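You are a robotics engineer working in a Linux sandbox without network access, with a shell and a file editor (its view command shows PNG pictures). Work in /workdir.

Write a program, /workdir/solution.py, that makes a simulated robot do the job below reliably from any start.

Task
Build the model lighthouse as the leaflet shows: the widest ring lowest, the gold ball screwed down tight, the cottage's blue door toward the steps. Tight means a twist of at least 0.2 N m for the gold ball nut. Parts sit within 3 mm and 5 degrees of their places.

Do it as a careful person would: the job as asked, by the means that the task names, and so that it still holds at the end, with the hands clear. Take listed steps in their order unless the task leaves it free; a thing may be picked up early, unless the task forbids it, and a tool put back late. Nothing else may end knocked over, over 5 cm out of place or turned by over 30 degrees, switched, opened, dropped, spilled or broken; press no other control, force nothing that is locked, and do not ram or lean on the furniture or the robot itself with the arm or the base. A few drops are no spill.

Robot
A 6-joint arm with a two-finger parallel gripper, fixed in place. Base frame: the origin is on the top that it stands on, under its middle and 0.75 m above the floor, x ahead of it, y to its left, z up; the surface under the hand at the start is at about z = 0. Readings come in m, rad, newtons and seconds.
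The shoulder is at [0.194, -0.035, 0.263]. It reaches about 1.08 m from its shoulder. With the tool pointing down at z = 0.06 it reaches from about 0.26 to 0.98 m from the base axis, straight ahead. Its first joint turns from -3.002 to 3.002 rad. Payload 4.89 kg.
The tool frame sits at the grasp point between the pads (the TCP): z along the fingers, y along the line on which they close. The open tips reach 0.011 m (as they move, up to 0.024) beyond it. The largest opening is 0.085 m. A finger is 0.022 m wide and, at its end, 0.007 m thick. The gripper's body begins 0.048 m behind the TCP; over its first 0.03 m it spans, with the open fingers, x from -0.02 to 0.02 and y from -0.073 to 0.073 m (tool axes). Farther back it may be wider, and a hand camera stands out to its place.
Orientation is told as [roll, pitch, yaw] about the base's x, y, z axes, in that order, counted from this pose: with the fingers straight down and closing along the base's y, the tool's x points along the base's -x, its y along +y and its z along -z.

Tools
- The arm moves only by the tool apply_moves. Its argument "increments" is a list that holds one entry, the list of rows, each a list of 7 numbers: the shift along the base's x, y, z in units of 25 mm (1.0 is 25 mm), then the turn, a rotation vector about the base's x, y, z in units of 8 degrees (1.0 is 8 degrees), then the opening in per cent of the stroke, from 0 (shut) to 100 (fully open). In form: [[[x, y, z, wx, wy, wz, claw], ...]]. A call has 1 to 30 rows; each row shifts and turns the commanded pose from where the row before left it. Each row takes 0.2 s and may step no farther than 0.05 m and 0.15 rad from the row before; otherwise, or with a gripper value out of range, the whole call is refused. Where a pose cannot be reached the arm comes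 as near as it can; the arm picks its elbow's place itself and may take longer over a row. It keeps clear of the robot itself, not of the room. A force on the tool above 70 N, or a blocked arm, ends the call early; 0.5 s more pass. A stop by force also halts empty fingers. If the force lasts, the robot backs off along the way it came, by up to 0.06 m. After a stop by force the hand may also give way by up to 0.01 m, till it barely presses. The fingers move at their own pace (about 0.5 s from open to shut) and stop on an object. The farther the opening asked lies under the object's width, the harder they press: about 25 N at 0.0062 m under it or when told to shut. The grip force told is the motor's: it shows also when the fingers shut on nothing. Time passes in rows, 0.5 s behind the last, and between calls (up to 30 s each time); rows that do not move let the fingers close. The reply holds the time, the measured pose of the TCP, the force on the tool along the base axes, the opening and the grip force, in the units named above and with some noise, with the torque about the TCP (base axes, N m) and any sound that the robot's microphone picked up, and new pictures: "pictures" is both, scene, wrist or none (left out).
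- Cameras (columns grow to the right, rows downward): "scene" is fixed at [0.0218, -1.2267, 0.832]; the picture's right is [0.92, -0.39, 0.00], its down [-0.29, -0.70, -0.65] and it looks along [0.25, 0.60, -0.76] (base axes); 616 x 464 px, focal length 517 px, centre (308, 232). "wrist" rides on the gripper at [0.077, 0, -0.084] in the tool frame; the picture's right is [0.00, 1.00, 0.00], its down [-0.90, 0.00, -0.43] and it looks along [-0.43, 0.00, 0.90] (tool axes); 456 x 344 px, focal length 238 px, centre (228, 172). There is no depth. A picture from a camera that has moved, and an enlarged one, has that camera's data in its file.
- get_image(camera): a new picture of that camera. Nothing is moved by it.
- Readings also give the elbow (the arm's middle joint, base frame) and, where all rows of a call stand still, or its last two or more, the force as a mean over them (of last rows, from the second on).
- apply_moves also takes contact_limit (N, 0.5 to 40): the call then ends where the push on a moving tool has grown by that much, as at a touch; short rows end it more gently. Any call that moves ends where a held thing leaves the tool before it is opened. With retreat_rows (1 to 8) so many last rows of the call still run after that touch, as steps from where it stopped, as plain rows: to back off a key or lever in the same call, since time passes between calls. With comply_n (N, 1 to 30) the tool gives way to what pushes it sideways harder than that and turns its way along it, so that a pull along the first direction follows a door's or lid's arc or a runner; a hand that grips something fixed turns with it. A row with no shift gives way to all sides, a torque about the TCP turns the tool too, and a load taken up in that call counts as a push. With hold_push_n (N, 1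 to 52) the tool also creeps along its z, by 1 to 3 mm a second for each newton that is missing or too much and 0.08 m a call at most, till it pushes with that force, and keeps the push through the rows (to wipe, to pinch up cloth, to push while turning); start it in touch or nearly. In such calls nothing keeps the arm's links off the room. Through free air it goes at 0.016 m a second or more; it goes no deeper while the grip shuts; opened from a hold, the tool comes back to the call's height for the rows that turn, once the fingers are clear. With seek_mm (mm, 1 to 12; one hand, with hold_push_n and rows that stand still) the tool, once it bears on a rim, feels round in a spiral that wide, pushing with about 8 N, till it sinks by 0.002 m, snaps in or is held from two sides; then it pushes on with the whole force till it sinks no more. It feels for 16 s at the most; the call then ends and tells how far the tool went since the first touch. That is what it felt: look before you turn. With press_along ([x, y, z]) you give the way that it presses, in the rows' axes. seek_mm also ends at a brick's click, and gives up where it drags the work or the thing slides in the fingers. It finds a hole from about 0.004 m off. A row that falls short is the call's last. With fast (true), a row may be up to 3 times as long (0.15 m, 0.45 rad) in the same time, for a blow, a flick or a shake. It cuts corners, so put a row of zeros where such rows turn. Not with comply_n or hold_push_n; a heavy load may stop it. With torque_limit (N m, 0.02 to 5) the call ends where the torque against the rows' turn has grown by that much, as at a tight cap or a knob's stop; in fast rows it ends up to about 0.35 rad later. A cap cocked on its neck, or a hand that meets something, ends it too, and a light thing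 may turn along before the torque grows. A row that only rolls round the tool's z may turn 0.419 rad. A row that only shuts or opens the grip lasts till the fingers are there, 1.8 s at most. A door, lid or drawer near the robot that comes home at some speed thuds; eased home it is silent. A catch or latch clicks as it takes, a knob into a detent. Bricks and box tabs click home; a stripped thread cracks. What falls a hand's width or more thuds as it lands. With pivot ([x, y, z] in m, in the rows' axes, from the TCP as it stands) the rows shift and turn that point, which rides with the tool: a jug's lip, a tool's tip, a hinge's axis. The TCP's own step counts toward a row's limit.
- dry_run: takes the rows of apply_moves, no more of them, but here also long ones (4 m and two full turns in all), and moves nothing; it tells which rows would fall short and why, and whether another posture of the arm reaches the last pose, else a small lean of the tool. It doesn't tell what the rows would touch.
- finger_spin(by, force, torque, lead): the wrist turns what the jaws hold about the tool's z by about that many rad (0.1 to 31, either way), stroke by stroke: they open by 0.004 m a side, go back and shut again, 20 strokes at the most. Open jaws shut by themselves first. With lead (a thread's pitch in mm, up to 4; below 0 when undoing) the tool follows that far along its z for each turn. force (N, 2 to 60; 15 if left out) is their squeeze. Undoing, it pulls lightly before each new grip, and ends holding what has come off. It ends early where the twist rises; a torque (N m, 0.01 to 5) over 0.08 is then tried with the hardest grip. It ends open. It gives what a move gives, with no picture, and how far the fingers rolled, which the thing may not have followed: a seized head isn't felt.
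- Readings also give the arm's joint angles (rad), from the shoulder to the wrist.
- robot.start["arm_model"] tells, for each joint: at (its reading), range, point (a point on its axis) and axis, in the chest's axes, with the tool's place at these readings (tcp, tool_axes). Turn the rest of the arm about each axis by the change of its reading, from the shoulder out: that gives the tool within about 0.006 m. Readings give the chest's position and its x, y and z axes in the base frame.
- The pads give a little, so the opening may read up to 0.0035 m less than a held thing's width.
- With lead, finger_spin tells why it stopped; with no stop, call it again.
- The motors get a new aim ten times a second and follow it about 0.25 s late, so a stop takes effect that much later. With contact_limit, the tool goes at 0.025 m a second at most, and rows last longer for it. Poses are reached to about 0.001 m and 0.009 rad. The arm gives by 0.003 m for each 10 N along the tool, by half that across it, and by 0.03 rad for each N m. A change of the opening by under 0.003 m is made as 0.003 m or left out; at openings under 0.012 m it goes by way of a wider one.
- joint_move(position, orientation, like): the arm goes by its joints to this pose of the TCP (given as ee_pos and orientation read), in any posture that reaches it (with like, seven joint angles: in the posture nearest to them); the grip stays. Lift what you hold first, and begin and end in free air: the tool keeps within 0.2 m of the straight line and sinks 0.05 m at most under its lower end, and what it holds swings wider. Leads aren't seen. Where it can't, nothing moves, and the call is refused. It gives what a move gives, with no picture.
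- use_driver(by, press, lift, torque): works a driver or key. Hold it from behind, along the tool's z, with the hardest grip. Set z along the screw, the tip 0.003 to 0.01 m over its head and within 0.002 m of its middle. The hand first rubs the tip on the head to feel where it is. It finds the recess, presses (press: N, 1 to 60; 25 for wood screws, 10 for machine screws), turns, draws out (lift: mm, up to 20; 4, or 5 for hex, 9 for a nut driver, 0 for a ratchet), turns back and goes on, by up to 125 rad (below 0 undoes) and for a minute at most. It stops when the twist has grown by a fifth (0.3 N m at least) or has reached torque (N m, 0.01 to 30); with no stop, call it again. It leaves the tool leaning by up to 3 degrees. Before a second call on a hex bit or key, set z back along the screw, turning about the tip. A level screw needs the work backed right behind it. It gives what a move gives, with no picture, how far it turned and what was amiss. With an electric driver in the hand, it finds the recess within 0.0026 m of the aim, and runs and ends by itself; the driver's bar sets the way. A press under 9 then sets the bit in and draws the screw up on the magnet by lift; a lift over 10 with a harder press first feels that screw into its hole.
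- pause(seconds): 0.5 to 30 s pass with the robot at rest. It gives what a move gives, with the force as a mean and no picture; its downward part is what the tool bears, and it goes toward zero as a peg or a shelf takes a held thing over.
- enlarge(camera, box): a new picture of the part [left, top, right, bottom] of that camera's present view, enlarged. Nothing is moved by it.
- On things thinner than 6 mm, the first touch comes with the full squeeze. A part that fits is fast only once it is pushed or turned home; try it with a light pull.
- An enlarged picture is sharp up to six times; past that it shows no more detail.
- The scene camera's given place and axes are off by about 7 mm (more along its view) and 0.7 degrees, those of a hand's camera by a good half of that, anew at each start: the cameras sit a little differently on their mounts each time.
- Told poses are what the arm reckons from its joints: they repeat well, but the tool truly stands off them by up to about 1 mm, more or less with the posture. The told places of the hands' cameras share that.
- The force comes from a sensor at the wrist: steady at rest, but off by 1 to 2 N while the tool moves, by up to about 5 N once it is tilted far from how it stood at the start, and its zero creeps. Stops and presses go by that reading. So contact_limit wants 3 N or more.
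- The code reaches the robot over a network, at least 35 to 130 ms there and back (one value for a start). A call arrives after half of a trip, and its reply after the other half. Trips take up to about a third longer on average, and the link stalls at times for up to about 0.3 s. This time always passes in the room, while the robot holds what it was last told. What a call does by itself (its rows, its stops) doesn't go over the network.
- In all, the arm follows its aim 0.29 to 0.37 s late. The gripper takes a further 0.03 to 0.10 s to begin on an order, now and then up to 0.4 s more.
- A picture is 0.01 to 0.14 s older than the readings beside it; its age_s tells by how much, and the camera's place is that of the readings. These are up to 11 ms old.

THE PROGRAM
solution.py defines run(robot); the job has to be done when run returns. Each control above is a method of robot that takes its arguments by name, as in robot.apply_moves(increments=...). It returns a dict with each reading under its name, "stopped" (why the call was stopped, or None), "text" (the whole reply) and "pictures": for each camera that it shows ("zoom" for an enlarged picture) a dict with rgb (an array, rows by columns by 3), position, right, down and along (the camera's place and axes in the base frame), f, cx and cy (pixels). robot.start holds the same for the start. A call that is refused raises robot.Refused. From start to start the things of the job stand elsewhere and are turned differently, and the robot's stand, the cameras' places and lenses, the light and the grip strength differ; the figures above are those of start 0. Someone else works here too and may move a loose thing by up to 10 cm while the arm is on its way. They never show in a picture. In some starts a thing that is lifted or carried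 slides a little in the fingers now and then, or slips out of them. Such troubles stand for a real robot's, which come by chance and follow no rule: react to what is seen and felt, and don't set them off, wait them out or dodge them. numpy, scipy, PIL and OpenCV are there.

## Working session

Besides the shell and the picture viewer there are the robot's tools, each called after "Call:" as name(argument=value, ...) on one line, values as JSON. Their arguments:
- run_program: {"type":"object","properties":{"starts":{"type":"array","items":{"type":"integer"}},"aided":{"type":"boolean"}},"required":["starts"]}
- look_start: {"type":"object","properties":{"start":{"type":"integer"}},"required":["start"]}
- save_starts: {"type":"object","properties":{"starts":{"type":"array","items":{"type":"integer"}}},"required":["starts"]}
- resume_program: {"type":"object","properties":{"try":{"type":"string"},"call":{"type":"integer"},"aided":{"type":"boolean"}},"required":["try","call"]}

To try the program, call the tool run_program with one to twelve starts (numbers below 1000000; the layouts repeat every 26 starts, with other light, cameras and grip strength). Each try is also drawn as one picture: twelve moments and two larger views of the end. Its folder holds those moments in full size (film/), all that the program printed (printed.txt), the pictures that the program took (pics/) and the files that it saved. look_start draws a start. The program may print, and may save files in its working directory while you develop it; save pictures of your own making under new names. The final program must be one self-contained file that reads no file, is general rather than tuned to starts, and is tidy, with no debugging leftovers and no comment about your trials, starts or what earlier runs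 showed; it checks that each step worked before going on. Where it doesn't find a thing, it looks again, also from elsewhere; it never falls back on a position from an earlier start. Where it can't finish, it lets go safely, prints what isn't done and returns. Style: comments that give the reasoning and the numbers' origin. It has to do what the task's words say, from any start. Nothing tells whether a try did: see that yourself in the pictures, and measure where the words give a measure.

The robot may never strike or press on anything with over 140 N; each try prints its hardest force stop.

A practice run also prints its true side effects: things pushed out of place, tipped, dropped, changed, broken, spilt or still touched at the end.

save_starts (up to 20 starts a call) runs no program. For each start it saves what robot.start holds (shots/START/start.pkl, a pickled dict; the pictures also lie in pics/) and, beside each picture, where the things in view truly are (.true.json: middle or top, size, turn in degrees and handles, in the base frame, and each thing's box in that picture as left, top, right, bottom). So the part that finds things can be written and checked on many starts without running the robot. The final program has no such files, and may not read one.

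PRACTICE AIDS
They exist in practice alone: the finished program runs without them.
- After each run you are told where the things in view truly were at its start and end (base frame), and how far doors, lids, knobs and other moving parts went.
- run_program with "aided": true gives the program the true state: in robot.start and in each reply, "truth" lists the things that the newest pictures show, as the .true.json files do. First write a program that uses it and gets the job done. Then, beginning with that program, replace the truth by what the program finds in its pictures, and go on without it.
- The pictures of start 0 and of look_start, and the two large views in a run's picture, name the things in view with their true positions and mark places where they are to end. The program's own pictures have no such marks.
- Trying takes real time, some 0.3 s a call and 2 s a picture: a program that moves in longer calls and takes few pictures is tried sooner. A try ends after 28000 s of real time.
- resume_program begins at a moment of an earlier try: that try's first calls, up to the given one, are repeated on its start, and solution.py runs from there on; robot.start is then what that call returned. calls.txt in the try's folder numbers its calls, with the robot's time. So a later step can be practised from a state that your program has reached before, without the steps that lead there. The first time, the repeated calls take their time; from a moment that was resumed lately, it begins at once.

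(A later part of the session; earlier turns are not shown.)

```bash
cd /workdir && grep "== wide red" -A1000 runs/018_start124/notes.txt | grep -v "spot\|scan\|  hold\|vs truth" | cut -c1-150 | head -120
```

```text
== wide red ring call 155 t 297.4
inspect wide red ring 0.85 [395.5, -144.5, 24.1] tilt 0.0 [0.7, -0.5, 0.3]
plan wide red ring 0.9 [529.8, -264.1, 53.2] lean -50 tip [-4.0, 0.0, 14.6] flaw 0.44 cost 0.08 open 12
  before 0.21 0.85 [1.1, -0.6, 1.0] 0.39
MISHAP call 163 it has been moved
inspect wide red ring 0.86 [395.7, -145.1, 23.4] tilt 0.0 [0.8, -0.7, -0.2]
plan wide red ring 0.9 [529.8, -264.1, 53.2] lean -50 tip [-4.0, 0.0, 14.6] flaw 0.44 cost 0.08 open 12
  before 0.85 0.84 [1.5, -0.7, -0.3] 0.3
  shut 51.7 54.5 22.4 [-2.1, 0.4, -0.3] [-0.1, 0.3, 0.6]
  first 0.85 [-1.3, 0.4, -0.1] depth 0.8 [-0.2  0.3 -0.2]
   #183 stopped in row 6: the held thing left the tool; the commanded pose is now the measured one
MISHAP call 183 it slipped out of the fingers
inspect wide red ring 0.85 [403.1, -170.1, 22.6] tilt 15.82 [1.1, 0.2, -1.0]
plan wide red ring 0.9 [529.8, -264.1, 53.2] lean 35 tip [1.7, 0.0, 9.6] flaw 0.31 cost 0.20 open 12
  before 0.8 1.0 [-0.9, 0.5, 0.9] 0.07
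  shut 52.0 54.5 29.9 [0.0, -0.9, 0.6] [-0.1, 0.1, -0.1]
  first 0.77 [0.2, 0.1, -0.5] depth -0.5 [ 0.4 -0.4 -0.3]
  sight 0.78 1.0 [0.2, -0.6, -0.2] 0.0 [-0.0, 1.0, -0.7]
  down True left 0.8 [-0.2, 0.3] [0.0, -1.1, 0.6] 52.0
  seated 0.79 0.95 [0.8, -0.8, 0.2] 0.45
== middle white ring call 219 t 405.6
inspect middle white ring 0.8 [590.4, 15.3, 24.3] tilt 0.0 [1.4, 1.2, 1.0]
plan middle white ring 0.9 [530.6, -265.1, 78.9] lean 35 tip [1.7, 0.0, 9.6] flaw 0.31 cost 0.00 open 12
  before 0.82 1.0 [-1.4, 1.5, 0.6] 0.12
  shut 47.6 49.9 29.9 [1.1, -2.1, 0.1] [0.2, 0.1, 0.7]
  first 0.81 [-0.0, 0.3, -0.0] depth -0.0 [ 0.3  0.4 -0.2]
  sight 0.78 1.0 [-0.8, 0.4, 0.0] 0.0 [-0.1, 1.0, -0.5]
  down True left 1.1 [-0.3, 0.3] [0.7, -1.6, 0.8] 46.9
  seated 0.8 0.95 [-0.1, -0.1, 0.7] 0.5
== narrow red ring call 252 t 458.7
inspect narrow red ring 0.82 [424.9, -0.7, 23.1] tilt 0.0 [2.0, 0.4, 0.0]
plan narrow red ring 0.9 [529.5, -264.5, 105.0] lean -25 tip [-0.7, 0.0, 10.5] flaw 0.22 cost 0.02 open 12
  before 0.19 0.83 [-0.0, 0.6, -0.5] 0.15
MISHAP call 260 it has been moved
inspect narrow red ring 0.83 [425.1, -0.7, 23.0] tilt 0.0 [2.2, 0.4, -0.2]
plan narrow red ring 0.9 [529.5, -264.5, 105.0] lean -25 tip [-0.7, 0.0, 8.5] flaw 0.22 cost 0.02 open 12
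  before 0.19 0.83 [0.0, 0.2, -0.6] 0.08
MISHAP call 274 it has been moved
inspect narrow red ring 0.83 [424.9, -0.8, 23.1] tilt 0.0 [2.1, 0.1, -0.1]
plan narrow red ring 0.9 [529.5, -264.5, 105.0] lean -25 tip [-0.7, 0.0, 8.5] flaw 0.22 cost 0.02 open 12
  before 0.18 0.83 [-0.1, 0.4, -0.3] 0.14
MISHAP call 286 it has been moved
inspect narrow red ring 0.83 [424.9, -0.8, 22.9] tilt 0.0 [2.0, 0.2, -0.1]
plan narrow red ring 0.9 [529.5, -264.5, 105.0] lean -25 tip [-0.7, 0.0, 10.5] flaw 0.22 cost 0.02 open 12
  before 0.19 0.83 [-0.1, 0.4, -0.1] 0.15
MISHAP call 298 it has been moved
inspect narrow red ring 0.82 [424.8, -0.8, 22.9] tilt 0.0 [2.1, 0.4, -0.0]
plan narrow red ring 0.9 [529.5, -264.5, 105.0] lean -25 tip [-0.7, 0.0, 8.5] flaw 0.22 cost 0.02 open 12
  before 0.18 0.83 [-0.2, 0.4, -0.4] 0.11
MISHAP call 310 it has been moved
inspect narrow red ring 0.83 [425.0, -0.8, 23.0] tilt 0.0 [2.1, 0.4, -0.1]
plan narrow red ring 0.9 [529.5, -264.5, 105.0] lean -25 tip [-0.7, 0.0, 8.5] flaw 0.22 cost 0.02 open 12
  before 0.18 0.83 [-0.1, 0.4, -0.1] 0.11
MISHAP call 322 it has been moved
inspect narrow red ring 0.85 [426.4, -0.9, 23.5] tilt 0.0 [0.5, 0.4, -0.3]
plan narrow red ring 0.9 [529.5, -264.5, 105.0] lean -25 tip [-0.7, 0.0, 10.5] flaw 0.22 cost 0.02 open 12
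  before 0.82 0.77 [1.9, 0.8, 0.1] 0.08
  shut 43.2 45.3 29.6 [-0.9, -0.4, 0.2] [0.2, 0.1, -0.0]
  first 0.79 [-0.1, 0.2, 0.6] depth 0.5 [-0.6 -0.1 -0.3]
  sight 0.86 1.0 [2.8, -2.2, -0.2] 0.0 [-0.2, 1.0, 0.2]
  down True left 0.5 [0.4, -0.5] [-0.8, -0.3, 1.0] 42.2
  seated 0.79 0.94 [-2.9, 1.9, 0.5] 0.63
== narrowest white ring call 357 t 630.7
inspect narrowest white ring 0.84 [365.8, -60.4, 24.6] tilt 0.7 [1.1, -1.0, -0.1]
plan narrowest white ring 0.9 [529.8, -265.2, 130.8] lean -25 tip [-0.7, 0.0, 10.5] flaw 0.22 cost 0.02 open 12
  before 0.78 0.82 [2.0, -0.6, 0.1] 0.05
  shut 38.4 40.7 26.2 [-1.0, -0.6, 0.9] [-0.1, -0.2, -0.4]
  first 0.74 [-0.0, 0.4, 0.5] depth 0.4 [-0.1  0.  -0. ]
  sight 0.86 1.0 [2.6, -1.6, 0.2] 0.0 [-0.4, 0.9, 0.5]
  down True left 81.6 [-0.5, 0.3] [-1.6, -0.9, 0.7] 38.4
  seek  left 11.5 [0.2, 0.4] [-1.3, -0.6, -0.2] 38.4
  down True left 0.9 [0.7, 0.0] [-0.5, -1.0, -0.1] 38.4
  seated 0.82 0.95 [-2.7, 3.7, 0.6] 0.6
== gallery call 393 t 693.8
inspect gallery 0.73 [485.8, -105.4, 19.4] tilt 0.34 [1.3, -0.7, 0.3]
plan gallery 0.9 [530.3, -263.1, 156.9] lean -65 tip [-6.7, 0.0, 10.9] flaw 0.79 cost 0.11 open 12
  before 0.22 0.99 [0.6, 0.6, -0.2] 0.05
MISHAP call 402 it has been moved
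inspect gallery 0.46 [487.8, -103.4, 17.0] tilt 0.44 [0.6, -2.2, 2.2]
plan gallery 0.9 [530.3, -263.1, 156.9] lean 0 tip [0.0, 0.0, 6.0] flaw 1.05 cost 0.01 open 12
  before 0.32 1.0 [-0.1, -0.3, 1.1] 0.03
  shut 55.8 57.0 37.7 [-0.9, -0.8, 0.9] [-0.3, 0.0, -0.1]
  first 0.36 [0.0, 0.3, -0.4] depth -0.3 [ 0.5 -1.8 -0. ]
  sight 0.65 1.0 [1.2, -2.8, -0.5] 0.0 [-0.0, 1.2, 0.0]
  down True left 1.6 [0.4, -0.2] [-0.1, -1.3, 1.8] 55.8
  seated 0.59 0.95 [-2.0, 1.6, 1.1] 0.35
== lens call 437 t 773.3
inspect lens 0.71 [964.1, -324.8, 12.8] tilt 90.0 [0.7, -1.6, 1.5]
restage lens 0.9 [667.4, -124.1, 0.0] lean -50 tip [-0.8, 0.0, 8.8] flaw 0.81 cost 1.16 open 12
  before 0.78 1.0 [0.1, -3.0, 0.5] 0.23
  shut 19.0 20.4 28.3 [-0.1, -1.9, 0.4] [-0.0, -0.0, 0.7]
  first 0.59 [0.4, 0.5, -0.2] depth -0.4 [-0.8 -0.1 -0.9]
  set down [-0.2, -0.3, 3.4] [-1.5, -0.2, -0.2]
inspect lens 0.85 [664.3, -122.5, 17.1] tilt 0.19 [1.6, -0.9, 0.6]
plan lens 0.9 [529.9, -264.4, 164.4] lean 0 tip [0.0, 0.0, 10.0] flaw 0.30 cost 0.01 open 12
  before 0.94 0.97 [-0.4, 0.6, 0.7] 0.03
  shut 19.7 20.4 32.2 [-1.0, -0.7, 0.5] [0.2, -0.0, -0.0]
  first 0.8 [-0.1, 0.7, 0.8] depth 0.7 [-0.1 -0.3  0. ]
  sight 0.76 1.0 [1.3, -1.6, 0.5] 0.0 [-0.2, 1.2, 0.2]
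  down True left 49.8 [-0.1, -0.1] [-2.0, -0.7, 2.5] 19.7
  seek it sank and bears again, or is held from two sides; the commanded pose i left 3.8 [-0.5, 0.9] [-0.6, -0.8, 1.5] 19.7
  down True left 3.5 [-0.5, 0.7] [-1.0, -1.5, 0.7] 19.7
  seated 0.7 0.7 [-0.5, 2.1, 2.1] 0.57
== lantern glass call 495 t 873.1
inspect lantern glass 0.23 [759.6, -409.5, 22.4] tilt 101.31 [1.1, -1.3, 0.3]
inspect lantern glass 0.62 [783.5, -555.9, 26.5] tilt 18.45 [1.7, -0.2, -0.1]
plan lantern glass 0.9 [529.7, -263.2, 161.0] lean 15 tip [0.2, 0.0, 17.4] flaw 0.33 cost 0.18 open 12
  before 0.41 1.0 [0.5, -0.1, -0.1] 0.01
  shut 37.7 37.8 33.9 [-0.9, -1.2, 0.4] [0.5, -0.1, 0.1]
  first 0.43 [1.4, 0.1, -2.6] depth -2.9 [ 0.2 -2.7 -0.1]
  sight 0.7 1.0 [0.9, -1.8, 0.9] 0.0 [-0.4, 0.7, -0.3]
  down True left -2.0 [-0.2, 0.4] [0.4, -1.0, 1.2] 37.7
  seated 0.57 0.68 [-1.4, 2.9, 1.5] 0.74
== round roof call 541 t 947.9
inspect round roof 0.83 [733.2, -454.1, 22.1] tilt 0.22 [0.2, -0.8, -0.2]
plan round roof 0.9 [528.9, -261.8, 193.8] lean 0 tip [0.0, 0.0, 2.0] flaw 0.30 cost 0.30 open 12
  before 0.86 1.0 [0.4, -0.1, 0.5] 0.04
   #552 stopped in row 1: the held thing left the tool; the commanded pose is now the measured one
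  failed False [1.1, -1.0, 6.6] 0.03
MISHAP call 554 the fingers missed it
```

```bash
cd /workdir && ls && wc -l src/*.py && cat mk.sh && cat src/a_geom.py src/b_shape.py
```

```text
ba.py
ba2.py
ba3.py
ba4.py
ba5.py
ba6.py
ba7.py
ba8.py
ba9.py
bl.py
e1.py
e2.py
e3.py
e4.py
load.py
lv.py
m1.py
m2.py
m3.py
m4.py
m5.py
m6.py
m7.py
m8.py
meas.py
mk.sh
mont.py
old
pics
runs
shots
slim.py
solution.py
src
src_bak1
start0
sub.py
t1.py
t10.py
t2.py
t3.py
t4.py
t5.py
t6.py
t7.py
t8.py
t9.py
tab.py
u1.py
u10.py
u11.py
u12.py
u13.py
u14.py
u15.py
u16.py
u2.py
u3.py
u4.py
u5.py
u6.py
u7.py
u8.py
u9.py
ut.py
v
    99 src/a_geom.py
   211 src/b_shape.py
   234 src/c_models.py
   210 src/d_view.py
   164 src/e_arm.py
   154 src/f_world.py
   110 src/g_plan.py
   165 src/h_search.py
   101 src/h_sweep.py
   107 src/h_tell.py
   104 src/i_eyes.py
   224 src/j_scout.py
   295 src/k_job.py
    14 src/x_note.py
    50 src/y_dev.py
    36 src/z_aid.py
    25 src/z_exp.py
    41 src/z_t.py
  2344 total
#!/bin/bash
cd /workdir; cat src/[a-w]_*.py $(for f in "$@"; do echo src/$f.py; done) > solution.py; python3 -c "import solution" && wc -l solution.py
import contextlib
import functools
import itertools

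import cv2
import numpy as np
from scipy.spatial import ConvexHull
from scipy.spatial.transform import Rotation

MM = 1e-3
DEG = np.pi / 180
EX, EY, UP = np.eye(3)


# ----------------------------------------------------------------------------
# Poses (4 x 4 matrices)
# ----------------------------------------------------------------------------

def unit(v):
    v = np.asarray(v, float)
    return v / np.maximum(np.linalg.norm(v, axis=-1, keepdims=True), 1e-12)


def turn(rotvec):
    return Rotation.from_rotvec(rotvec).as_matrix()


def rotvec_of(rot):
    return Rotation.from_matrix(rot).as_rotvec()


def pose(rot=None, at=(0, 0, 0)):
    out = np.eye(4)
    if rot is not None:
        out[:3, :3] = rot
    out[:3, 3] = at
    return out


def inverse(p):
    return pose(p[:3, :3].T, -p[:3, :3].T @ p[:3, 3])


def apply(p, points):
    return np.asarray(points, float) @ p[:3, :3].T + p[:3, 3]


def shifted(p, by):
    return pose(p[:3, :3], p[:3, 3] + by)


def nudged(p, step):
    """The pose shifted by step[:3] and turned by step[3:] about its own origin."""
    return pose(turn(step[3:]) @ p[:3, :3], p[:3, 3] + step[:3])


def turned_about(p, pivot, rotvec):
    rot = turn(rotvec)
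    return pose(rot, pivot - rot @ pivot) @ p


def step_between(a, b):
    return np.r_[b[:3, 3] - a[:3, 3], rotvec_of(b[:3, :3] @ a[:3, :3].T)]


def swing(a, b):
    """The smallest rotation that takes direction a to direction b."""
    axis = np.cross(a, b)
    if np.linalg.norm(axis) < 1e-9:
        axis = np.cross(a, EX if abs(a[0]) < 0.9 else EY)
    return turn(unit(axis) * angle(a, b))


def angle(a, b):
    return float(np.arccos(np.clip(unit(a) @ unit(b), -1, 1)))


def heading(v):
    return float(np.arctan2(v[1], v[0]))


def level(azimuth):
    return np.array([np.cos(azimuth), np.sin(azimuth), 0.0])


def wrap(a):
    return (a + np.pi) % (2 * np.pi) - np.pi


def gap(a, b):
    """Distance and angle between two poses."""
    return np.linalg.norm(step_between(a, b).reshape(2, 3), axis=1)


def line_points(a, b, step):
    """Points along a line, evenly spread, none at its ends."""
    a, b = np.asarray(a, float), np.asarray(b, float)
    n = max(1, int(round(np.linalg.norm(b - a) / step)))
    return a + (np.arange(n)[:, None] + 0.5) / n * (b - a)


# ----------------------------------------------------------------------------
# Shapes. Each can tell which points lie inside it, which edges a camera would
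# see on it, and gives points on its skin for clearance checks.
# ----------------------------------------------------------------------------

class Lathe:
    """A solid of revolution about z. The profile is (radius, height) in mm,
    anticlockwise. Corners blunter than `crease` show only as an outline.
    A corner in a straight run is a painted line. Without `floor` its lower
    end is a mere cut, with no edge."""

    def __init__(self, profile, crease=28 * DEG, step=2.0 * MM, floor=True):
        self.profile = np.array(profile, float) * MM
        self.step, self.floor = step, floor
        ahead = np.roll(self.profile, -1, 0) - self.profile
        self.normal = unit(np.c_[ahead[:, 1], -ahead[:, 0]])
        bend = (self.normal * np.roll(self.normal, 1, 0)).sum(1)
        self.sharp = (bend < np.cos(crease)) | (bend > 0.99999)
        self.low = self.profile.min(0) * [0, 1] - [0, MM]
        self.cell = 0.1 * MM
        size = np.ceil((self.profile.max(0) + MM - self.low) / self.cell).astype(int)
        self.solid = np.zeros(size[::-1], np.uint8)
        cv2.fillPoly(self.solid, [np.round((self.profile - self.low) / self.cell).astype(np.int32)], 1)
        # Shrunk a little, so that an edge does not hide itself.
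        self.solid = cv2.erode(self.solid, np.ones((5, 5), np.uint8))

    def inside(self, points):
        col = np.minimum(np.hypot(points[..., 0], points[..., 1]) / self.cell, self.solid.shape[1] - 1)
        row = np.clip((points[..., 2] - self.low[1]) / self.cell, 0, self.solid.shape[0] - 1)
        return self.solid[row.astype(int), col.astype(int)] > 0

    def edges(self, eye):
        points, tangents = [], []
        rho, toward = max(np.hypot(eye[0], eye[1]), 1e-9), heading(eye)
        for k, (r, z) in enumerate(self.profile):
            if r > 0 and (self.floor or z > self.profile[0, 1]):
                count = max(20, int(2 * np.pi * r / self.step))
                phi = (np.arange(count) + 0.5) * 2 * np.pi / count
                facing = [n[0] * (rho * np.cos(phi - toward) - r) + n[1] * (eye[2] - z) > 0
                          for n in (self.normal[k - 1], self.normal[k])]
                if self.sharp[k]:
                    phi = phi[facing[0] | facing[1]]
                else:
                    phi = phi[facing[0] != facing[1]]
                points.append(np.c_[r * np.cos(phi), r * np.sin(phi), np.full(len(phi), z)])
                tangents.append(np.c_[-np.sin(phi), np.cos(phi), np.zeros(len(phi))])
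            # The two lines at which the view grazes the cone up to the next corner.
            nr, nz = self.normal[k]
            if nr > 0.05:
                graze = (r - nz * (eye[2] - z) / nr) / rho
                if abs(graze) < 1:
                    r1, z1 = self.profile[(k + 1) % len(self.profile)]
                    for side in (-1, 1):
                        out = level(toward + side * np.arccos(graze))
                        a, b = r * out + z * UP, r1 * out + z1 * UP
                        points.append(line_points(a, b, self.step))
                        tangents.append(np.tile(unit(b - a), (len(points[-1]), 1)))
        return np.vstack(points), np.vstack(tangents)

    def skin(self, step):
        out = []
        for a, b in zip(self.profile, np.roll(self.profile, -1, 0)):
            for r, z in np.vstack([a, line_points(a, b, step)[:int(np.linalg.norm(b - a) > step) * 99]]):
                phi = np.linspace(0, 2 * np.pi, max(1, int(2 * np.pi * r / step)), endpoint=False)
                out.append(np.c_[r * np.cos(phi), r * np.sin(phi), np.full(len(phi), z)])
        return np.vstack(out)


class Block:
    """A convex solid given by its corners (mm). `shown` picks the edges to look for."""

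    def __init__(self, corners, step=2.0 * MM, shown=None):
        self.corners = np.array(corners, float) * MM
        hull = ConvexHull(self.corners)
        self.faces = hull.simplices
        self.planes = np.unique(np.round(hull.equations, 6), axis=0)
        points, tangents, sides = [np.zeros((0, 3))], [np.zeros((0, 3))], [np.zeros((0, 2, 4))]
        for i, j in itertools.combinations(range(len(self.faces)), 2):
            shared = np.intersect1d(self.faces[i], self.faces[j])
            if len(shared) == 2 and hull.equations[i, :3] @ hull.equations[j, :3] < 0.97:
                a, b = self.corners[shared]
                if shown is None or shown(a / MM, b / MM):
                    points.append(line_points(a, b, step))
                    tangents.append(np.tile(unit(b - a), (len(points[-1]), 1)))
                    sides.append(np.tile(hull.equations[[i, j]], (len(points[-1]), 1, 1)))
        self.points, self.tangents, self.sides = map(np.concatenate, (points, tangents, sides))

    def inside(self, points):
        return (points @ self.planes[:, :3].T + self.planes[:, 3] < -0.2 * MM).all(-1)

    def edges(self, eye):
        seen = (self.sides @ np.append(eye, 1) > 0).any(1)
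        return self.points[seen], self.tangents[seen]

    def hull(self):
        return Hull.around(self.corners, self.planes[:, :3])

    def skin(self, step):
        out = [self.corners]
        for a, b, c in self.corners[self.faces]:
            n = int(max(np.linalg.norm(b - a), np.linalg.norm(c - a), np.linalg.norm(c - b)) / step) + 1
            i, j = np.nonzero(np.add.outer(np.arange(n + 1), np.arange(n + 1)) <= n)
            out.append(a + np.outer(i / n, b - a) + np.outer(j / n, c - a))
        return np.vstack(out)


class Lines:
    """Edges without a body (mm). With `facing` they show from that side only."""

    def __init__(self, lines, step=2.0 * MM, facing=None):
        lines = np.array(lines, float) * MM
        runs = [line_points(a, b, step) for a, b in lines]
        self.points = np.vstack(runs)
        self.tangents = np.vstack([np.tile(unit(b - a), (len(run), 1)) for (a, b), run in zip(lines, runs)])
        self.facing = facing

    def inside(self, points):
        return np.zeros(points.shape[:-1], bool)

    def edges(self, eye):
        if self.facing is None:
            return self.points, self.tangents
        seen = unit(eye - self.points) @ self.facing > 0.15
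        return self.points[seen], self.tangents[seen]

    def skin(self, step):
        return np.zeros((0, 3))


class Shape:
    """Several solids as one thing."""

    def __init__(self, *solids, grain=3 * MM):
        self.solids = solids
        self.round = all(isinstance(solid, Lathe) for solid in solids)
        points = np.vstack([s.skin(grain) for s in solids])
        self.skin = points[np.unique(np.round(points / grain * 1.3), axis=0, return_index=True)[1]]
        self.outer = points[ConvexHull(points).vertices]
        self.hull = Hull.around(self.outer)
        self.middle = (points.min(0) + points.max(0)) / 2
        self.radius = float(np.linalg.norm(points - self.middle, axis=1).max())

    def hides(self, points, eye, steps=44):
        """Which of the points this thing hides from the eye (all in its own frame)."""
        ray = unit(eye - points)
        offset = points - self.middle
        mid = -(offset * ray).sum(1)
        half = np.sqrt(np.maximum(mid ** 2 - (offset ** 2).sum(1) + self.radius ** 2, 0))
        near = np.maximum(mid - half, 0)
        far = np.minimum(mid + half, np.linalg.norm(eye - points, axis=1))
        hidden = far > near
        if hidden.any():
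            # Steps are short near the point, where thin walls matter most.
            share = np.linspace(0.04, 1, steps) ** 1.5
            along = near[hidden, None] + (far - near)[hidden, None] * share
            probes = points[hidden, None] + along[..., None] * ray[hidden, None]
            hidden[hidden] = np.any([s.inside(probes).any(1) for s in self.solids], axis=0)
        return hidden

    def edges(self, eye, most=None):
        points, tangents = map(np.vstack, zip(*[s.edges(eye) for s in self.solids]))
        if most and len(points) > most:
            some = np.linspace(0, len(points) - 1, most).astype(int)
            points, tangents = points[some], tangents[some]
        seen = ~self.hides(points, eye)
        return points[seen], tangents[seen]


class Hull:
    """A convex stand-in for a thing, for clearances and for what it hides."""

    # 16 directions round the axis at three heights, and the poles: within 2 % on a cylinder.
    SIDES = np.array([np.cos(e) * level(a) + np.sin(e) * UP for a in np.arange(16) * np.pi / 8
                      for e in (-np.pi / 4, 0, np.pi / 4)] + [UP, -UP])

    def __init__(self, normals, limits, middle, radius):
        self.normals, self.limits, self.middle, self.radius = normals, limits, middle, radius

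    @classmethod
    def around(cls, points, sides=SIDES):
        middle = (points.min(0) + points.max(0)) / 2
        return cls(sides, (points @ sides.T).max(0), middle, np.linalg.norm(points - middle, axis=1).max())

    def at(self, where):
        normals = self.normals @ where[:3, :3].T
        return Hull(normals, self.limits + normals @ where[:3, 3], apply(where, self.middle), self.radius)

    def grown(self, by):
        return Hull(self.normals, self.limits + by, self.middle, self.radius + by)

    def distance(self, points):
        return (points @ self.normals.T - self.limits).max(-1)

    def cuts(self, points, eye):
        """Which sight lines from these points to the eye pass through it."""
        room = self.limits - points @ self.normals.T
        rate = (eye - points) @ self.normals.T
        share = room / np.where(np.abs(rate) < 1e-12, 1e-12, rate)
        enters = np.where(rate < 0, share, 0).max(1)
        leaves = np.where(rate >= 0, share, 1).min(1)
        return np.maximum(enters, 0) < np.minimum(leaves, 1)


def box(x, y, z):
    return list(itertools.product(x, y, z))


def loop(points):
    return [(a, b) for a, b in zip(points, list(points[1:]) + [points[0]])]
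```

```bash
cd /workdir && cat src/c_models.py src/d_view.py
```

```text
# ----------------------------------------------------------------------------
# The hand and the kit. Sizes are in mm, measured from close pictures; a part's
# origin is the middle of its underside.
# ----------------------------------------------------------------------------

STROKE = 0.085
CAMERA_AT = np.array([0.077, 0.0, -0.084])
CAMERA_AXES = np.array([[0, 1, 0], unit([-0.90, 0, -0.43]), unit([-0.43, 0, 0.90])]).T
DOWNWARD = np.diag([-1.0, 1.0, -1.0])       # the tool's axes at orientation [0, 0, 0]
PAD_HALF_WIDTH, PAD_LENGTH = 11 * MM, 37.5 * MM


def fingertip(opening):
    """How far the tips reach beyond the TCP: they swing on 57 mm links, 11.5 mm out when open."""
    return np.sqrt(0.057 ** 2 - (opening / 2 - 5.2 * MM) ** 2) - 31.6 * MM


def pointing(azimuth, lean=0.0):
    """The tool's axes with its camera looking toward `azimuth`. Leaning lowers the camera."""
    return turn(azimuth * UP) @ turn(-lean * EY) @ DOWNWARD


class Hand:
    """The gripper and its camera at one opening, in the tool's frame."""

    def __init__(self, opening):
        y, tip = opening / 2 / MM, fingertip(opening) / MM
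        fingers, body = [], []
        for s in (-1, 1):
            pad = (s * y, s * (y + 6.5))
            fingers += [box((-11, 11), pad, (tip - 37.5, tip - 2.5)) + box((-8.5, 8.5), pad, (tip,)),
                        box((-7.5, 7.5), (s * y, s * (y + 13)), (tip - 40, tip - 6))]
            body += [box((-19.5, 19.5), (s * (y + 3), s * (y + 19)), (tip - 37,))
                     + box((-13.5, 13.5), (s * (y + 31),), (tip - 45, tip - 57))
                     + box((-19.5, 19.5), (s * 12, s * 68), (-72, -90))]
        body += [box((-20, 20), (-22, 22), (-48,)) + box((-30, 30), (-41, 41), (-82, -98)),
                 [r * level(a) + z * UP for a in np.arange(12) * np.pi / 6 for r, z in ((39, -92), (46, -200))],
                 box((-54, -31), (-17, 17), (-119, -81)),
                 [(x, s, z) for s in (-13, 13) for x, z in ((69, -90), (87, -81), (97, -104), (76, -114))],
                 [(x, s, z) for s in (-7, 7) for x, z in ((35, -112), (70, -98), (76, -112), (37, -126))]]
        blocks = [Block(corners) for corners in fingers + body]
        self.hulls = [block.hull() for block in blocks]
        # Points 5 mm apart cannot straddle the 8 mm rod. The body keeps 3 mm more room than the fingers.
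        skins = [block.skin(5 * MM) for block in blocks]
        points = np.vstack(skins)
        spare = np.repeat([0] * len(fingers) + [3 * MM] * len(body), [len(skin) for skin in skins])
        keep = np.unique(np.round(points / (5 * MM)), axis=0, return_index=True)[1]
        keep = keep[np.min([hull.distance(points[keep]) for hull in self.hulls], axis=0) > -MM]
        corners = np.vstack([block.corners for block in blocks])
        corner_spare = np.repeat([0] * len(fingers) + [3 * MM] * len(body), [len(b.corners) for b in blocks])
        self.fine = np.c_[np.vstack([points[keep], corners]), np.r_[spare[keep], corner_spare]]
        # For a quick first sifting: the corners, and the middle plane that the rod would cross.
        middle = keep[(np.abs(points[keep, 1]) < 2.5 * MM) & (points[keep, 2] > -0.125)]
        self.rough = np.c_[np.vstack([points[middle], corners]), np.r_[spare[middle], corner_spare]]


@functools.lru_cache(None)
def _hand(millimetres):
    return Hand(millimetres * MM)


def hand(opening):
    return _hand(int(round(min(opening, STROKE) / MM)))


HAND_CORNERS = np.array([(*p, 1) for p in hand(STROKE).rough[ConvexHull(hand(STROKE).rough[:, :3]).vertices, :3]])


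class Grip:
    """Where the tool stands in a part's frame, the part's width there, and how poor the hold is."""

    def __init__(self, tool, width, flaw):
        self.tool, self.width, self.flaw = tool, width, flaw


def side_grips(width, band, azimuths=(0,), leans=(0, 15, 25, 35, 42, 50, 65, 90, 115, 135)):
    """Grips across a part, whose sides can be held between the two heights of `band` (mm).

    The pads meet the part along an upright line; the more of it they cover (up to 14 mm), and
    the nearer it runs to their middle, the firmer the hold."""
    low, high = np.array(band) * MM
    line = np.linspace(low, high, 40)
    wanted = min(14 * MM, high - low)
    tip, grips = fingertip(width * MM), []
    for lean in np.unique(np.r_[leans, np.negative(leans)]) * DEG:
        rot = pointing(0, lean)
        for across, height in itertools.product((0, -5 * MM, 5 * MM), np.arange(low - 6 * MM, high + 4 * MM, 2 * MM)):
            tool = pose(rot, height * UP - rot @ [across, 0, tip - 9 * MM * np.sin(lean) ** 2])
            x, _, z = apply(inverse(tool), line[:, None] * UP).T
            covered = (high - low) * np.mean((np.abs(x) < PAD_HALF_WIDTH - MM) & (z < tip - 0.5 * MM))
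            if covered > 0.5 * wanted:
                flaw = 3 * max(1 - covered / wanted, 0) + 60 * abs(across) + 0.5 * abs(lean)
                grips += [Grip(pose(turn(a * DEG * UP)) @ tool, width * MM, flaw) for a in azimuths]
    return grips


def chimney_grips(roof):
    """Grips by the chimney, with the tips 1 mm clear of the roof. They keep the arm higher than any other."""
    tips = np.vstack([hand(opening).fine[:, :3] for opening in (8 * MM, 20 * MM)])
    return [Grip(grip.tool, grip.width, grip.flaw + 1) for grip in side_grips(8, (23, 33), (0, 90), (0, 15, 20, 25, 35))
            if roof.hull().distance(apply(grip.tool, tips)).min() > MM]


def end_grips(height):
    """The grip by both ends, which only serves to move a lying part out of a corner."""
    rot = np.c_[EY, UP, EX]
    return [Grip(pose(rot, height * MM / 2 * UP - (fingertip(height * MM) - 6 * MM) * EX), height * MM, 3.0)]


class Kind:
    """One piece of the kit.

    seat: where it belongs in the rock's frame (mm). alike: turns that leave it as it was.
    rests: the directions (own frame) that can point down when it lies on the table, upright first."""

    def __init__(self, name, shape, colour, seat=(0, 0, 0), grips=(), alike=None, rests=(-UP,)):
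        self.name, self.shape, self.colour = name, shape, colour
        self.seat = pose(None, np.array(seat) * MM)
        self.grips = sorted(grips, key=lambda grip: grip.flaw)
        self.alike = np.array(ALL_ROUND if alike is None else alike)
        self.round = len(self.alike) >= len(ALL_ROUND)
        self.rests = unit(rests)
        self.height = self.shape.outer[:, 2].max()

    def resting(self, rot, spot, floor=0.0):
        """The pose, turned so, with its middle over the spot and its lowest point on the floor."""
        at = np.r_[spot[:2], 0] - rot @ self.shape.middle
        at[2] = floor - (self.shape.outer @ rot[2]).min()
        return pose(rot, at)

    def __str__(self):
        return self.name


def middle_of(kind, where):
    return apply(where, kind.shape.middle)


ALL_ROUND = [pose(turn(a * UP)) for a in np.arange(24) * 15 * DEG]
HALF_ROUND = ALL_ROUND[::12]
BORE = 4.5
ROCK_TOP, ROD_TOP, RING_HEIGHT = 24, 223, 26
DECK = ROCK_TOP + 5 * RING_HEIGHT           # where the gallery stands
PLINTH_AT = (95, -0.6)


def ring_kind(k, name, colour):
    """The tower tapers by 2.3 mm in radius from ring to ring."""
    foot, top = 30.05 - 2.3 * k, 27.45 - 2.3 * k
    shape = Shape(Lathe([(BORE, 0), (foot - 0.7, 0), (foot, 0.8), (top, RING_HEIGHT), (BORE, RING_HEIGHT)]))
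    return Kind(name, shape, colour, (0, 0, ROCK_TOP + k * RING_HEIGHT), side_grips(2 * foot - 1, (2, 25)),
                rests=[-UP, (1, 0, 0.1), UP])


def cottage_shape():
    walls = [box((-26, 26), (15, 19), (0, 30)), box((-26, 26), (-19, -15), (0, 30)),
             box((22, 26), (-19, 19), (0, 30)), box((-26, -22), (-19, 19), (0, 30))]
    edges = [side for x, y in ((26, 19), (22, 15)) for z in (0, 30)
             for side in loop([(x, y, z), (-x, y, z), (-x, -y, z), (x, -y, z)])]
    edges += [((x, y, 0), (x, y, 30)) for x in (-26, 26) for y in (-19, 19)]
    return Shape(*[Block(wall, shown=lambda a, b: False) for wall in walls], Lines(edges))


def either_way_up(height):
    return ALL_ROUND + [pose(turn(np.pi * EY), height * MM * UP) @ spin for spin in ALL_ROUND]


RINGS = [ring_kind(k, name + " ring", name.split()[1]) for k, name in enumerate(
    ["widest white", "wide red", "middle white", "narrow red", "narrowest white"])]
COTTAGE = Kind("cottage", cottage_shape(), "white", (*PLINTH_AT, ROCK_TOP),
               side_grips(38, (2, 29), (0, 180)) + side_grips(52, (2, 29), (90, 270)),
               ALL_ROUND[:1], [-UP, EY, -EY, EX, -EX, UP])
GABLED = Block(box((-29, 29), (-22, 22), (6, 11)) + box((-29, 29), (0,), (25,)))
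COTTAGE_ROOF = Kind("cottage roof",
                    Shape(GABLED, Block(box((-4, 4), (-4, 4), (20, 33))), Block(box((-21, 21), (-14, 14), (0, 6.5)))),
                    "brick", (*PLINTH_AT, ROCK_TOP + 24),
                    side_grips(58, (7, 20), (90,)) + side_grips(44, (6, 11), leans=(0, 15, 25)) + chimney_grips(GABLED),
                    HALF_ROUND, [-UP, EX, (0, 0.77, 0.63)])
GALLERY = Kind("gallery",
               Shape(Lathe([(BORE, 0), (27.5, 0), (28.5, 1.2), (28.5, 4.1), (15.2, 4.1), (13.65, 8), (BORE, 8)]),
                     Lathe([(26.7, 13.8), (28.5, 13.8), (28.5, 15.2), (26.7, 15.2)])),
               "dark", (0, 0, DECK), side_grips(57, (2, 15)), rests=[-UP, EX, UP])
LENS = Kind("lens", Shape(Lathe([(BORE, 0), (9.4, 0), (10.2, 2), (10.2, 22), (9.4, 24), (BORE, 24)], step=1.2 * MM)),
            "yellow", (0, 0, DECK + 8), side_grips(20.4, (2, 23)) + end_grips(24),
            either_way_up(24), [-UP, EX])
GLASS = Kind("lantern glass", Shape(Lathe([(16, 0), (18.9, 0), (18.9, 3), (18.9, 29), (18.9, 32), (16, 32)])),
             "glass", (0, 0, DECK + 4), side_grips(37.8, (2, 31)), either_way_up(32), [-UP, EX])
ROUND_ROOF = Kind("round roof", Shape(Lathe([(BORE, 0), (23.3, 0), (24, 0.8), (24, 7.8), (9.35, 21), (BORE, 21)])),
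                  "red", (0, 0, DECK + 36), side_grips(48, (2, 7.5)), rests=[-UP, (0.67, 0, 0.74), UP])
NUT = Kind("gold ball nut",
           Shape(Lathe([(0, 20), (4, 12), (4, 0), (9, 0), (9, 2.7), (11.2, 3.5), (13, 7.9), (13, 14.5),
                        (11.3, 18.2), (7.7, 21.1), (0, 23)], crease=55 * DEG, step=1.2 * MM)),
           "gold", (0, 0, DECK + 57), side_grips(26, (7, 15.5)) + end_grips(23),
           rests=[(np.sin(a), 0, -np.cos(a)) for a in np.array([0, 60, 87, 116, 148]) * DEG])

# The leaflet's steps 2 to 13; step 1 is the rock, which stands ready.
PARTS = [COTTAGE, COTTAGE_ROOF, *RINGS, GALLERY, LENS, GLASS, ROUND_ROOF, NUT]

# The rock's origin is under its rod, with x toward the plinth and the steps on the -y side.
ROCK_BODY = Block([(x, y, ROCK_TOP) for x, y in [
    (-52, 7.5), (-13, 46.3), (20, 49), (88, 42.8), (138.8, 12.5), (143.8, -11.3), (117.8, -53.8), (60.6, -78),
    (32.5, -80.6), (-32, -58.4), (-51, -14.4)]] + [(x, y, 0) for x, y in [
        (-66, 4), (-64, -17), (-41, -62), (34, -89), (100, -66), (131, -56), (154.5, -7), (147, 19), (92, 50),
        (24, 56.6), (-15, 53.5), (-27, 49)]], step=5 * MM)
PLINTH = Block([(PLINTH_AT[0] + x, PLINTH_AT[1] + y, z) for x, y, z in
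                box((-20.4, 20.4), (-13.4, 13.4), (31,)) + box((-21.6, 21.6), (-14.6, 14.6), (ROCK_TOP, 29.3))],
               step=1.5 * MM, shown=lambda a, b: abs(a[2] - 29.3) + abs(b[2] - 29.3) < 0.1)   # under its chamfer
STEPS = Block(box((82.7, 106.7), (-80.4, -60), (23.7,)) + box((82.7, 106.7), (-93, -60), (0, 8)),
              shown=lambda a, b: False)
TOP_STEP = Lines(loop([(82.7, -70, 23.7), (82.7, -80.4, 23.7), (106.7, -80.4, 23.7), (106.7, -61, 23.7)])[:3])


def rod_from(height):
    """The rod above that height: M8, with a chamfered end 6 mm across."""
    return Lathe([(0, height), (4, height), (4, ROD_TOP - 2.7), (3.03, ROD_TOP), (0, ROD_TOP)],
                 crease=60 * DEG, step=1.5 * MM if height > DECK else 4 * MM, floor=False)


ROCK = Kind("rock", Shape(ROCK_BODY, PLINTH, STEPS, TOP_STEP, rod_from(ROCK_TOP), grain=6 * MM), "grey",
            alike=ALL_ROUND[:1])
ROCK_MARKS = Shape(PLINTH, TOP_STEP, rod_from(ROCK_TOP), grain=6 * MM)     # its crisp features
ROCK_BASE, PLINTH_ALONE = Shape(ROCK_BODY, grain=20 * MM), Shape(PLINTH)
ROD_END = Shape(rod_from(ROD_TOP - 25))
ROCK_HULLS = [ROCK_BODY.hull(), PLINTH.hull(), STEPS.hull(), Shape(rod_from(ROCK_TOP)).hull]

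BOARD_TOP = 8 * MM
BOARD = Kind("board", Shape(Block(box((-130, 130), (-90, 90), (0, 8)), 6 * MM, lambda a, b: min(a[2], b[2]) > 7),
                            grain=20 * MM), "board", alike=HALF_ROUND)
# The leaflet's origin is the middle of its lower edge; it leans away along x.
LEAFLET_BODY = Block([(x, y, z) for y in (-210, 210) for x, z in ((0, 0), (0, 3), (191, 266), (195, 266), (195, 0))],
                     8 * MM, lambda a, b: all(p[0] < 192 and p[2] > 1 for p in (a, b)))
LEAFLET = Kind("leaflet", Shape(LEAFLET_BODY, grain=40 * MM), "print", alike=ALL_ROUND[:1])


# ----------------------------------------------------------------------------
# Pictures, and fitting a shape's edges to them
# ----------------------------------------------------------------------------

class Mount:
    """How a camera truly sits: a shift and a turn (its own axes) from where it is told to be."""

    def __init__(self):
        self.error = np.zeros(6)

    def pose(self):
        return pose(turn(self.error[3:]), self.error[:3])


class View:
    """A picture with its camera. `screens` are the hulls of things that may block the view."""

    def __init__(self, picture, mount, screens=()):
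        self.picture, self.mount, self.screens = picture, mount, list(screens)
        self.rgb = np.asarray(picture["rgb"], np.float32)
        # Edges are sought on a square-root scale, on which dark ones count as much as bright ones.
        self.tone = 20 * np.sqrt(self.rgb + 8)
        self.f = picture["f"]
        self.centre = np.array([picture["cx"], picture["cy"]]) - 0.5    # pixel k spans k to k + 1
        self.size = np.array(self.rgb.shape[1::-1])
        left, _, right = np.linalg.svd(np.c_[picture["right"], picture["down"], picture["along"]])
        self.told = pose(left @ right, picture["position"])
        self._blurred, self._open = {}, None

    @property
    def eye(self):
        return self.told @ self.mount.pose()

    def project(self, points):
        local = apply(inverse(self.eye), points)
        return self.centre + self.f * local[..., :2] / np.maximum(local[..., 2:], 1e-3)

    def frames(self, pixels, margin=0):
        return ((pixels >= margin) & (pixels <= self.size - 1 - margin)).all(-1)

    def ray(self, pixels):
        flat = (np.asarray(pixels, float) - self.centre) / self.f
        return np.concatenate([flat, np.ones_like(flat[..., :1])], -1) @ self.eye[:3, :3].T

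    def on_level(self, pixels, height):
        """Where the rays through these pixels meet a level plane."""
        ray, eye = self.ray(pixels), self.eye[:3, 3]
        return eye + ray * ((height - eye[2]) / np.minimum(ray[..., 2:], -1e-3))

    def scale(self, point):
        """Pixels to the metre at that point."""
        return self.f / max(apply(inverse(self.eye), point)[2], 0.02)

    def tones(self, pixels, sigma):
        sigma = round(2 * sigma) / 2
        if sigma not in self._blurred:
            self._blurred[sigma] = cv2.GaussianBlur(self.tone, (0, 0), sigma)
        flat = np.asarray(pixels, np.float32).reshape(-1, pixels.shape[-2], 2)
        out = cv2.remap(self._blurred[sigma], flat, None, cv2.INTER_LINEAR, borderMode=cv2.BORDER_REPLICATE)
        return out.reshape(pixels.shape[:-1] + (3,))

    def colours(self, pixels):
        return (self.tones(pixels, 1.0) / 20) ** 2 - 8

    def shows(self, pixels):
        """Which of these pixels are in the picture and not taken up by the hand."""
        if self._open is None:
            every = np.stack(np.meshgrid(*[np.arange(0, n, 4) for n in self.size]), -1)
            near = self.eye[:3, 3] + 0.15 * unit(self.ray(every))
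            self._open = ~self.blocked(near.reshape(-1, 3)).reshape(every.shape[:2])
            self._open = cv2.erode(self._open.astype(np.uint8), np.ones((5, 5), np.uint8)) > 0
        cells = np.clip(pixels / 4 + 0.5, 0, np.array(self._open.shape[::-1]) - 1).astype(int)
        return self.frames(pixels) & self._open[cells[..., 1], cells[..., 0]]

    def blocked(self, points):
        out = np.zeros(len(points), bool)
        for hull in self.screens:
            out |= hull.cuts(points, self.eye[:3, 3])
        return out


def direction_of(view, point):
    return unit(view.eye[:3, 3] - point)


class Trace:
    """A shape's edge points in one view, each with the picture's edges that lie near it."""

    CHOICES = 3

    def __init__(self, view, shape, where, reach):
        self.view = view
        local, tangent = shape.edges(apply(inverse(where), view.eye[:3, 3]))
        self.expected = len(local)
        points = apply(where, local)
        pixels = view.project(points)
        along = view.project(points + 0.1 * MM * tangent @ where[:3, :3].T) - pixels
        self.scale = view.f / np.maximum(apply(inverse(view.eye), points)[:, 2], 0.02)
        # An edge seen end-on has no direction in the picture.
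        keep = view.frames(pixels, 3) & (np.linalg.norm(along, axis=1) > 0.02 * MM * self.scale)
        keep[keep] = ~view.blocked(points[keep])
        self.local, self.pixels, self.scale = local[keep], pixels[keep], self.scale[keep]
        along = unit(along[keep])
        self.normal = np.c_[-along[:, 1], along[:, 0]]
        self.offset = self.strength = np.zeros((0, self.CHOICES))
        if len(self.local):
            self._search(along, reach * np.median(self.scale) + 2.5)

    def _search(self, along, reach_px):
        stride = max(1.0, reach_px / 24)
        count = int(reach_px / stride) + 2
        steps = np.arange(-count, count + 1) * stride
        line = self.pixels[:, None] + steps[:, None] * self.normal[:, None]
        rows = [self.view.tones(line + k * stride * along[:, None], stride) for k in (-1.5, 0, 1.5)]
        mean = sum(rows) / 3
        across = np.linalg.norm(mean[:, 2:] - mean[:, :-2], axis=2) / 2
        # A true edge changes across its line, not along it: this drops edges that merely cross.
        lengthwise = np.linalg.norm(rows[2] - rows[0], axis=2)[:, 1:-1] / 3
        before, here, after = across[:, :-2], across[:, 1:-1], across[:, 2:]
        peak = (here >= before) & (here > after) & self.view.frames(line[:, 2:-2], 1)
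        strength = np.where(peak, np.maximum(here - 2 * lengthwise[:, 1:-1], 0), 0)
        offset = steps[2:-2] + stride * 0.5 * (before - after) / np.minimum(before - 2 * here + after, -1e-6)
        best = np.argsort(-strength, axis=1)[:, :self.CHOICES]
        self.offset = np.take_along_axis(offset, best, 1)
        # Grain and wood figure stay under about 2 grey levels a pixel; from 8 on an edge is plain.
        self.strength = np.clip((np.take_along_axis(strength, best, 1) - 1.5) / 6, 0, 1)

    def misfit(self, where, slack):
        """Each point's distance (m) from its likeliest edge, and how far that match is trusted."""
        moved = ((self.view.project(apply(where, self.local)) - self.pixels) * self.normal).sum(1)
        off = (moved[:, None] - self.offset) / self.scale[:, None]
        trust = self.strength * np.exp(-0.5 * off ** 2 / (slack ** 2 + (0.6 / self.scale[:, None]) ** 2))
        best = trust.argmax(1)[:, None]
        return np.take_along_axis(off, best, 1)[:, 0], np.take_along_axis(trust, best, 1)[:, 0]

    def slopes(self, where):
        """How the misfits change with the thing's pose and with the camera's mount."""
        points, eye = apply(where, self.local), self.view.eye
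        seen = apply(inverse(eye), points)
        push = np.c_[self.normal, -(self.normal * seen[:, :2]).sum(1) / seen[:, 2]]
        world = push @ eye[:3, :3].T
        return np.c_[world, np.cross(points - where[:3, 3], world)], -np.c_[push, np.cross(seen, push)]


class Fit:
    """A pose with its evidence. The pictures hold `count` of the shape's edge points, which is
    the share `seen` of them all; the share `score` of these lie on an edge."""

    def __init__(self, where, shifts, trust, expected):
        self.pose, self.shifts, self.count = where, shifts, len(trust)
        self.score, self.seen = float(trust.sum() / max(len(trust), 12)), len(trust) / max(expected, 1)

    @property
    def latest(self):
        """The pose as the arm reckons it in the posture of the last view."""
        return shifted(self.pose, self.shifts[-1])


def best_fit(fits):
    return max(fits, key=lambda one: one.score)


FREE = np.array([0.02, 0.02, 0.02, 0.5, 0.5, 0.5])      # how far a pose may stray from its guess
FLAT = np.array([0.02, 0.02, 1e-3, 1e-4, 1e-4, 0.5])    # ... when the thing is known to lie level


FREEZE = 0.7 * MM


def fit(shape, guess, views, reach, spread=FREE, finest=0.15 * MM, mount=None):
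    """Pull the shape's edges onto the pictures' edges, from up to `reach` away.

    The arm's told pose is off by up to a millimetre, differently for each view, so every
    view may shift by about that much. With `mount`, the camera's seat is
    solved for too (the task gives about 4 mm and 0.4 degrees for it)."""
    where, shifts = guess.copy(), np.zeros((len(views), 3))
    slack, last = reach / 2, 0
    while last < 2:
        last += slack <= finest
        # While the match is loose the views must agree, or each would settle on whatever edge is nearest.
        play = 0.6 * MM if len(views) > 1 and slack < FREEZE else 1e-6
        sigma = np.r_[spread, np.array([4, 4, 6]) * MM, [0.4 * DEG] * 3, [play] * shifts.size]
        traces = [Trace(view, shape, shifted(where, shift), 2.5 * slack) for view, shift in zip(views, shifts)]
        for _ in range(3):
            state = np.r_[step_between(guess, where), mount.error if mount else np.zeros(6), shifts.ravel()]
            normal, pull = np.diag(sigma ** -2.0), state / sigma ** 2
            if shape.round:     # its turn about its own axis cannot be seen, so it is held
                normal[3:6, 3:6] += 1e10 * np.outer(where[:3, 2], where[:3, 2])
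            for k, trace in enumerate(traces):
                if len(trace.local) < 8:
                    continue
                off, trust = trace.misfit(shifted(where, shifts[k]), slack)
                by_pose, by_mount = trace.slopes(shifted(where, shifts[k]))
                rows = np.zeros((len(off), len(sigma)))
                rows[:, :6], rows[:, 12 + 3 * k:15 + 3 * k] = by_pose, by_pose[:, :3]
                if mount:
                    rows[:, 6:12] = by_mount
                # Neighbouring points err together: a view counts as 60 measurements at the most.
                weight = trust * min(1, 60 / len(off)) / ((slack / 2) ** 2 + (0.3 / trace.scale) ** 2)
                normal += rows.T @ (rows * weight[:, None])
                pull += rows.T @ (off * weight)
            step = -np.linalg.solve(normal, pull)
            where, shifts = nudged(where, step[:6]), shifts + step[12:].reshape(-1, 3)
            if mount:
                mount.error = mount.error + step[6:12]
        slack = max(slack * 0.6, finest)
    trust = np.concatenate([t.misfit(shifted(where, s), 1.5 * finest)[1] for t, s in zip(traces, shifts)])
    return Fit(where, shifts, trust, sum(trace.expected for trace in traces))
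```

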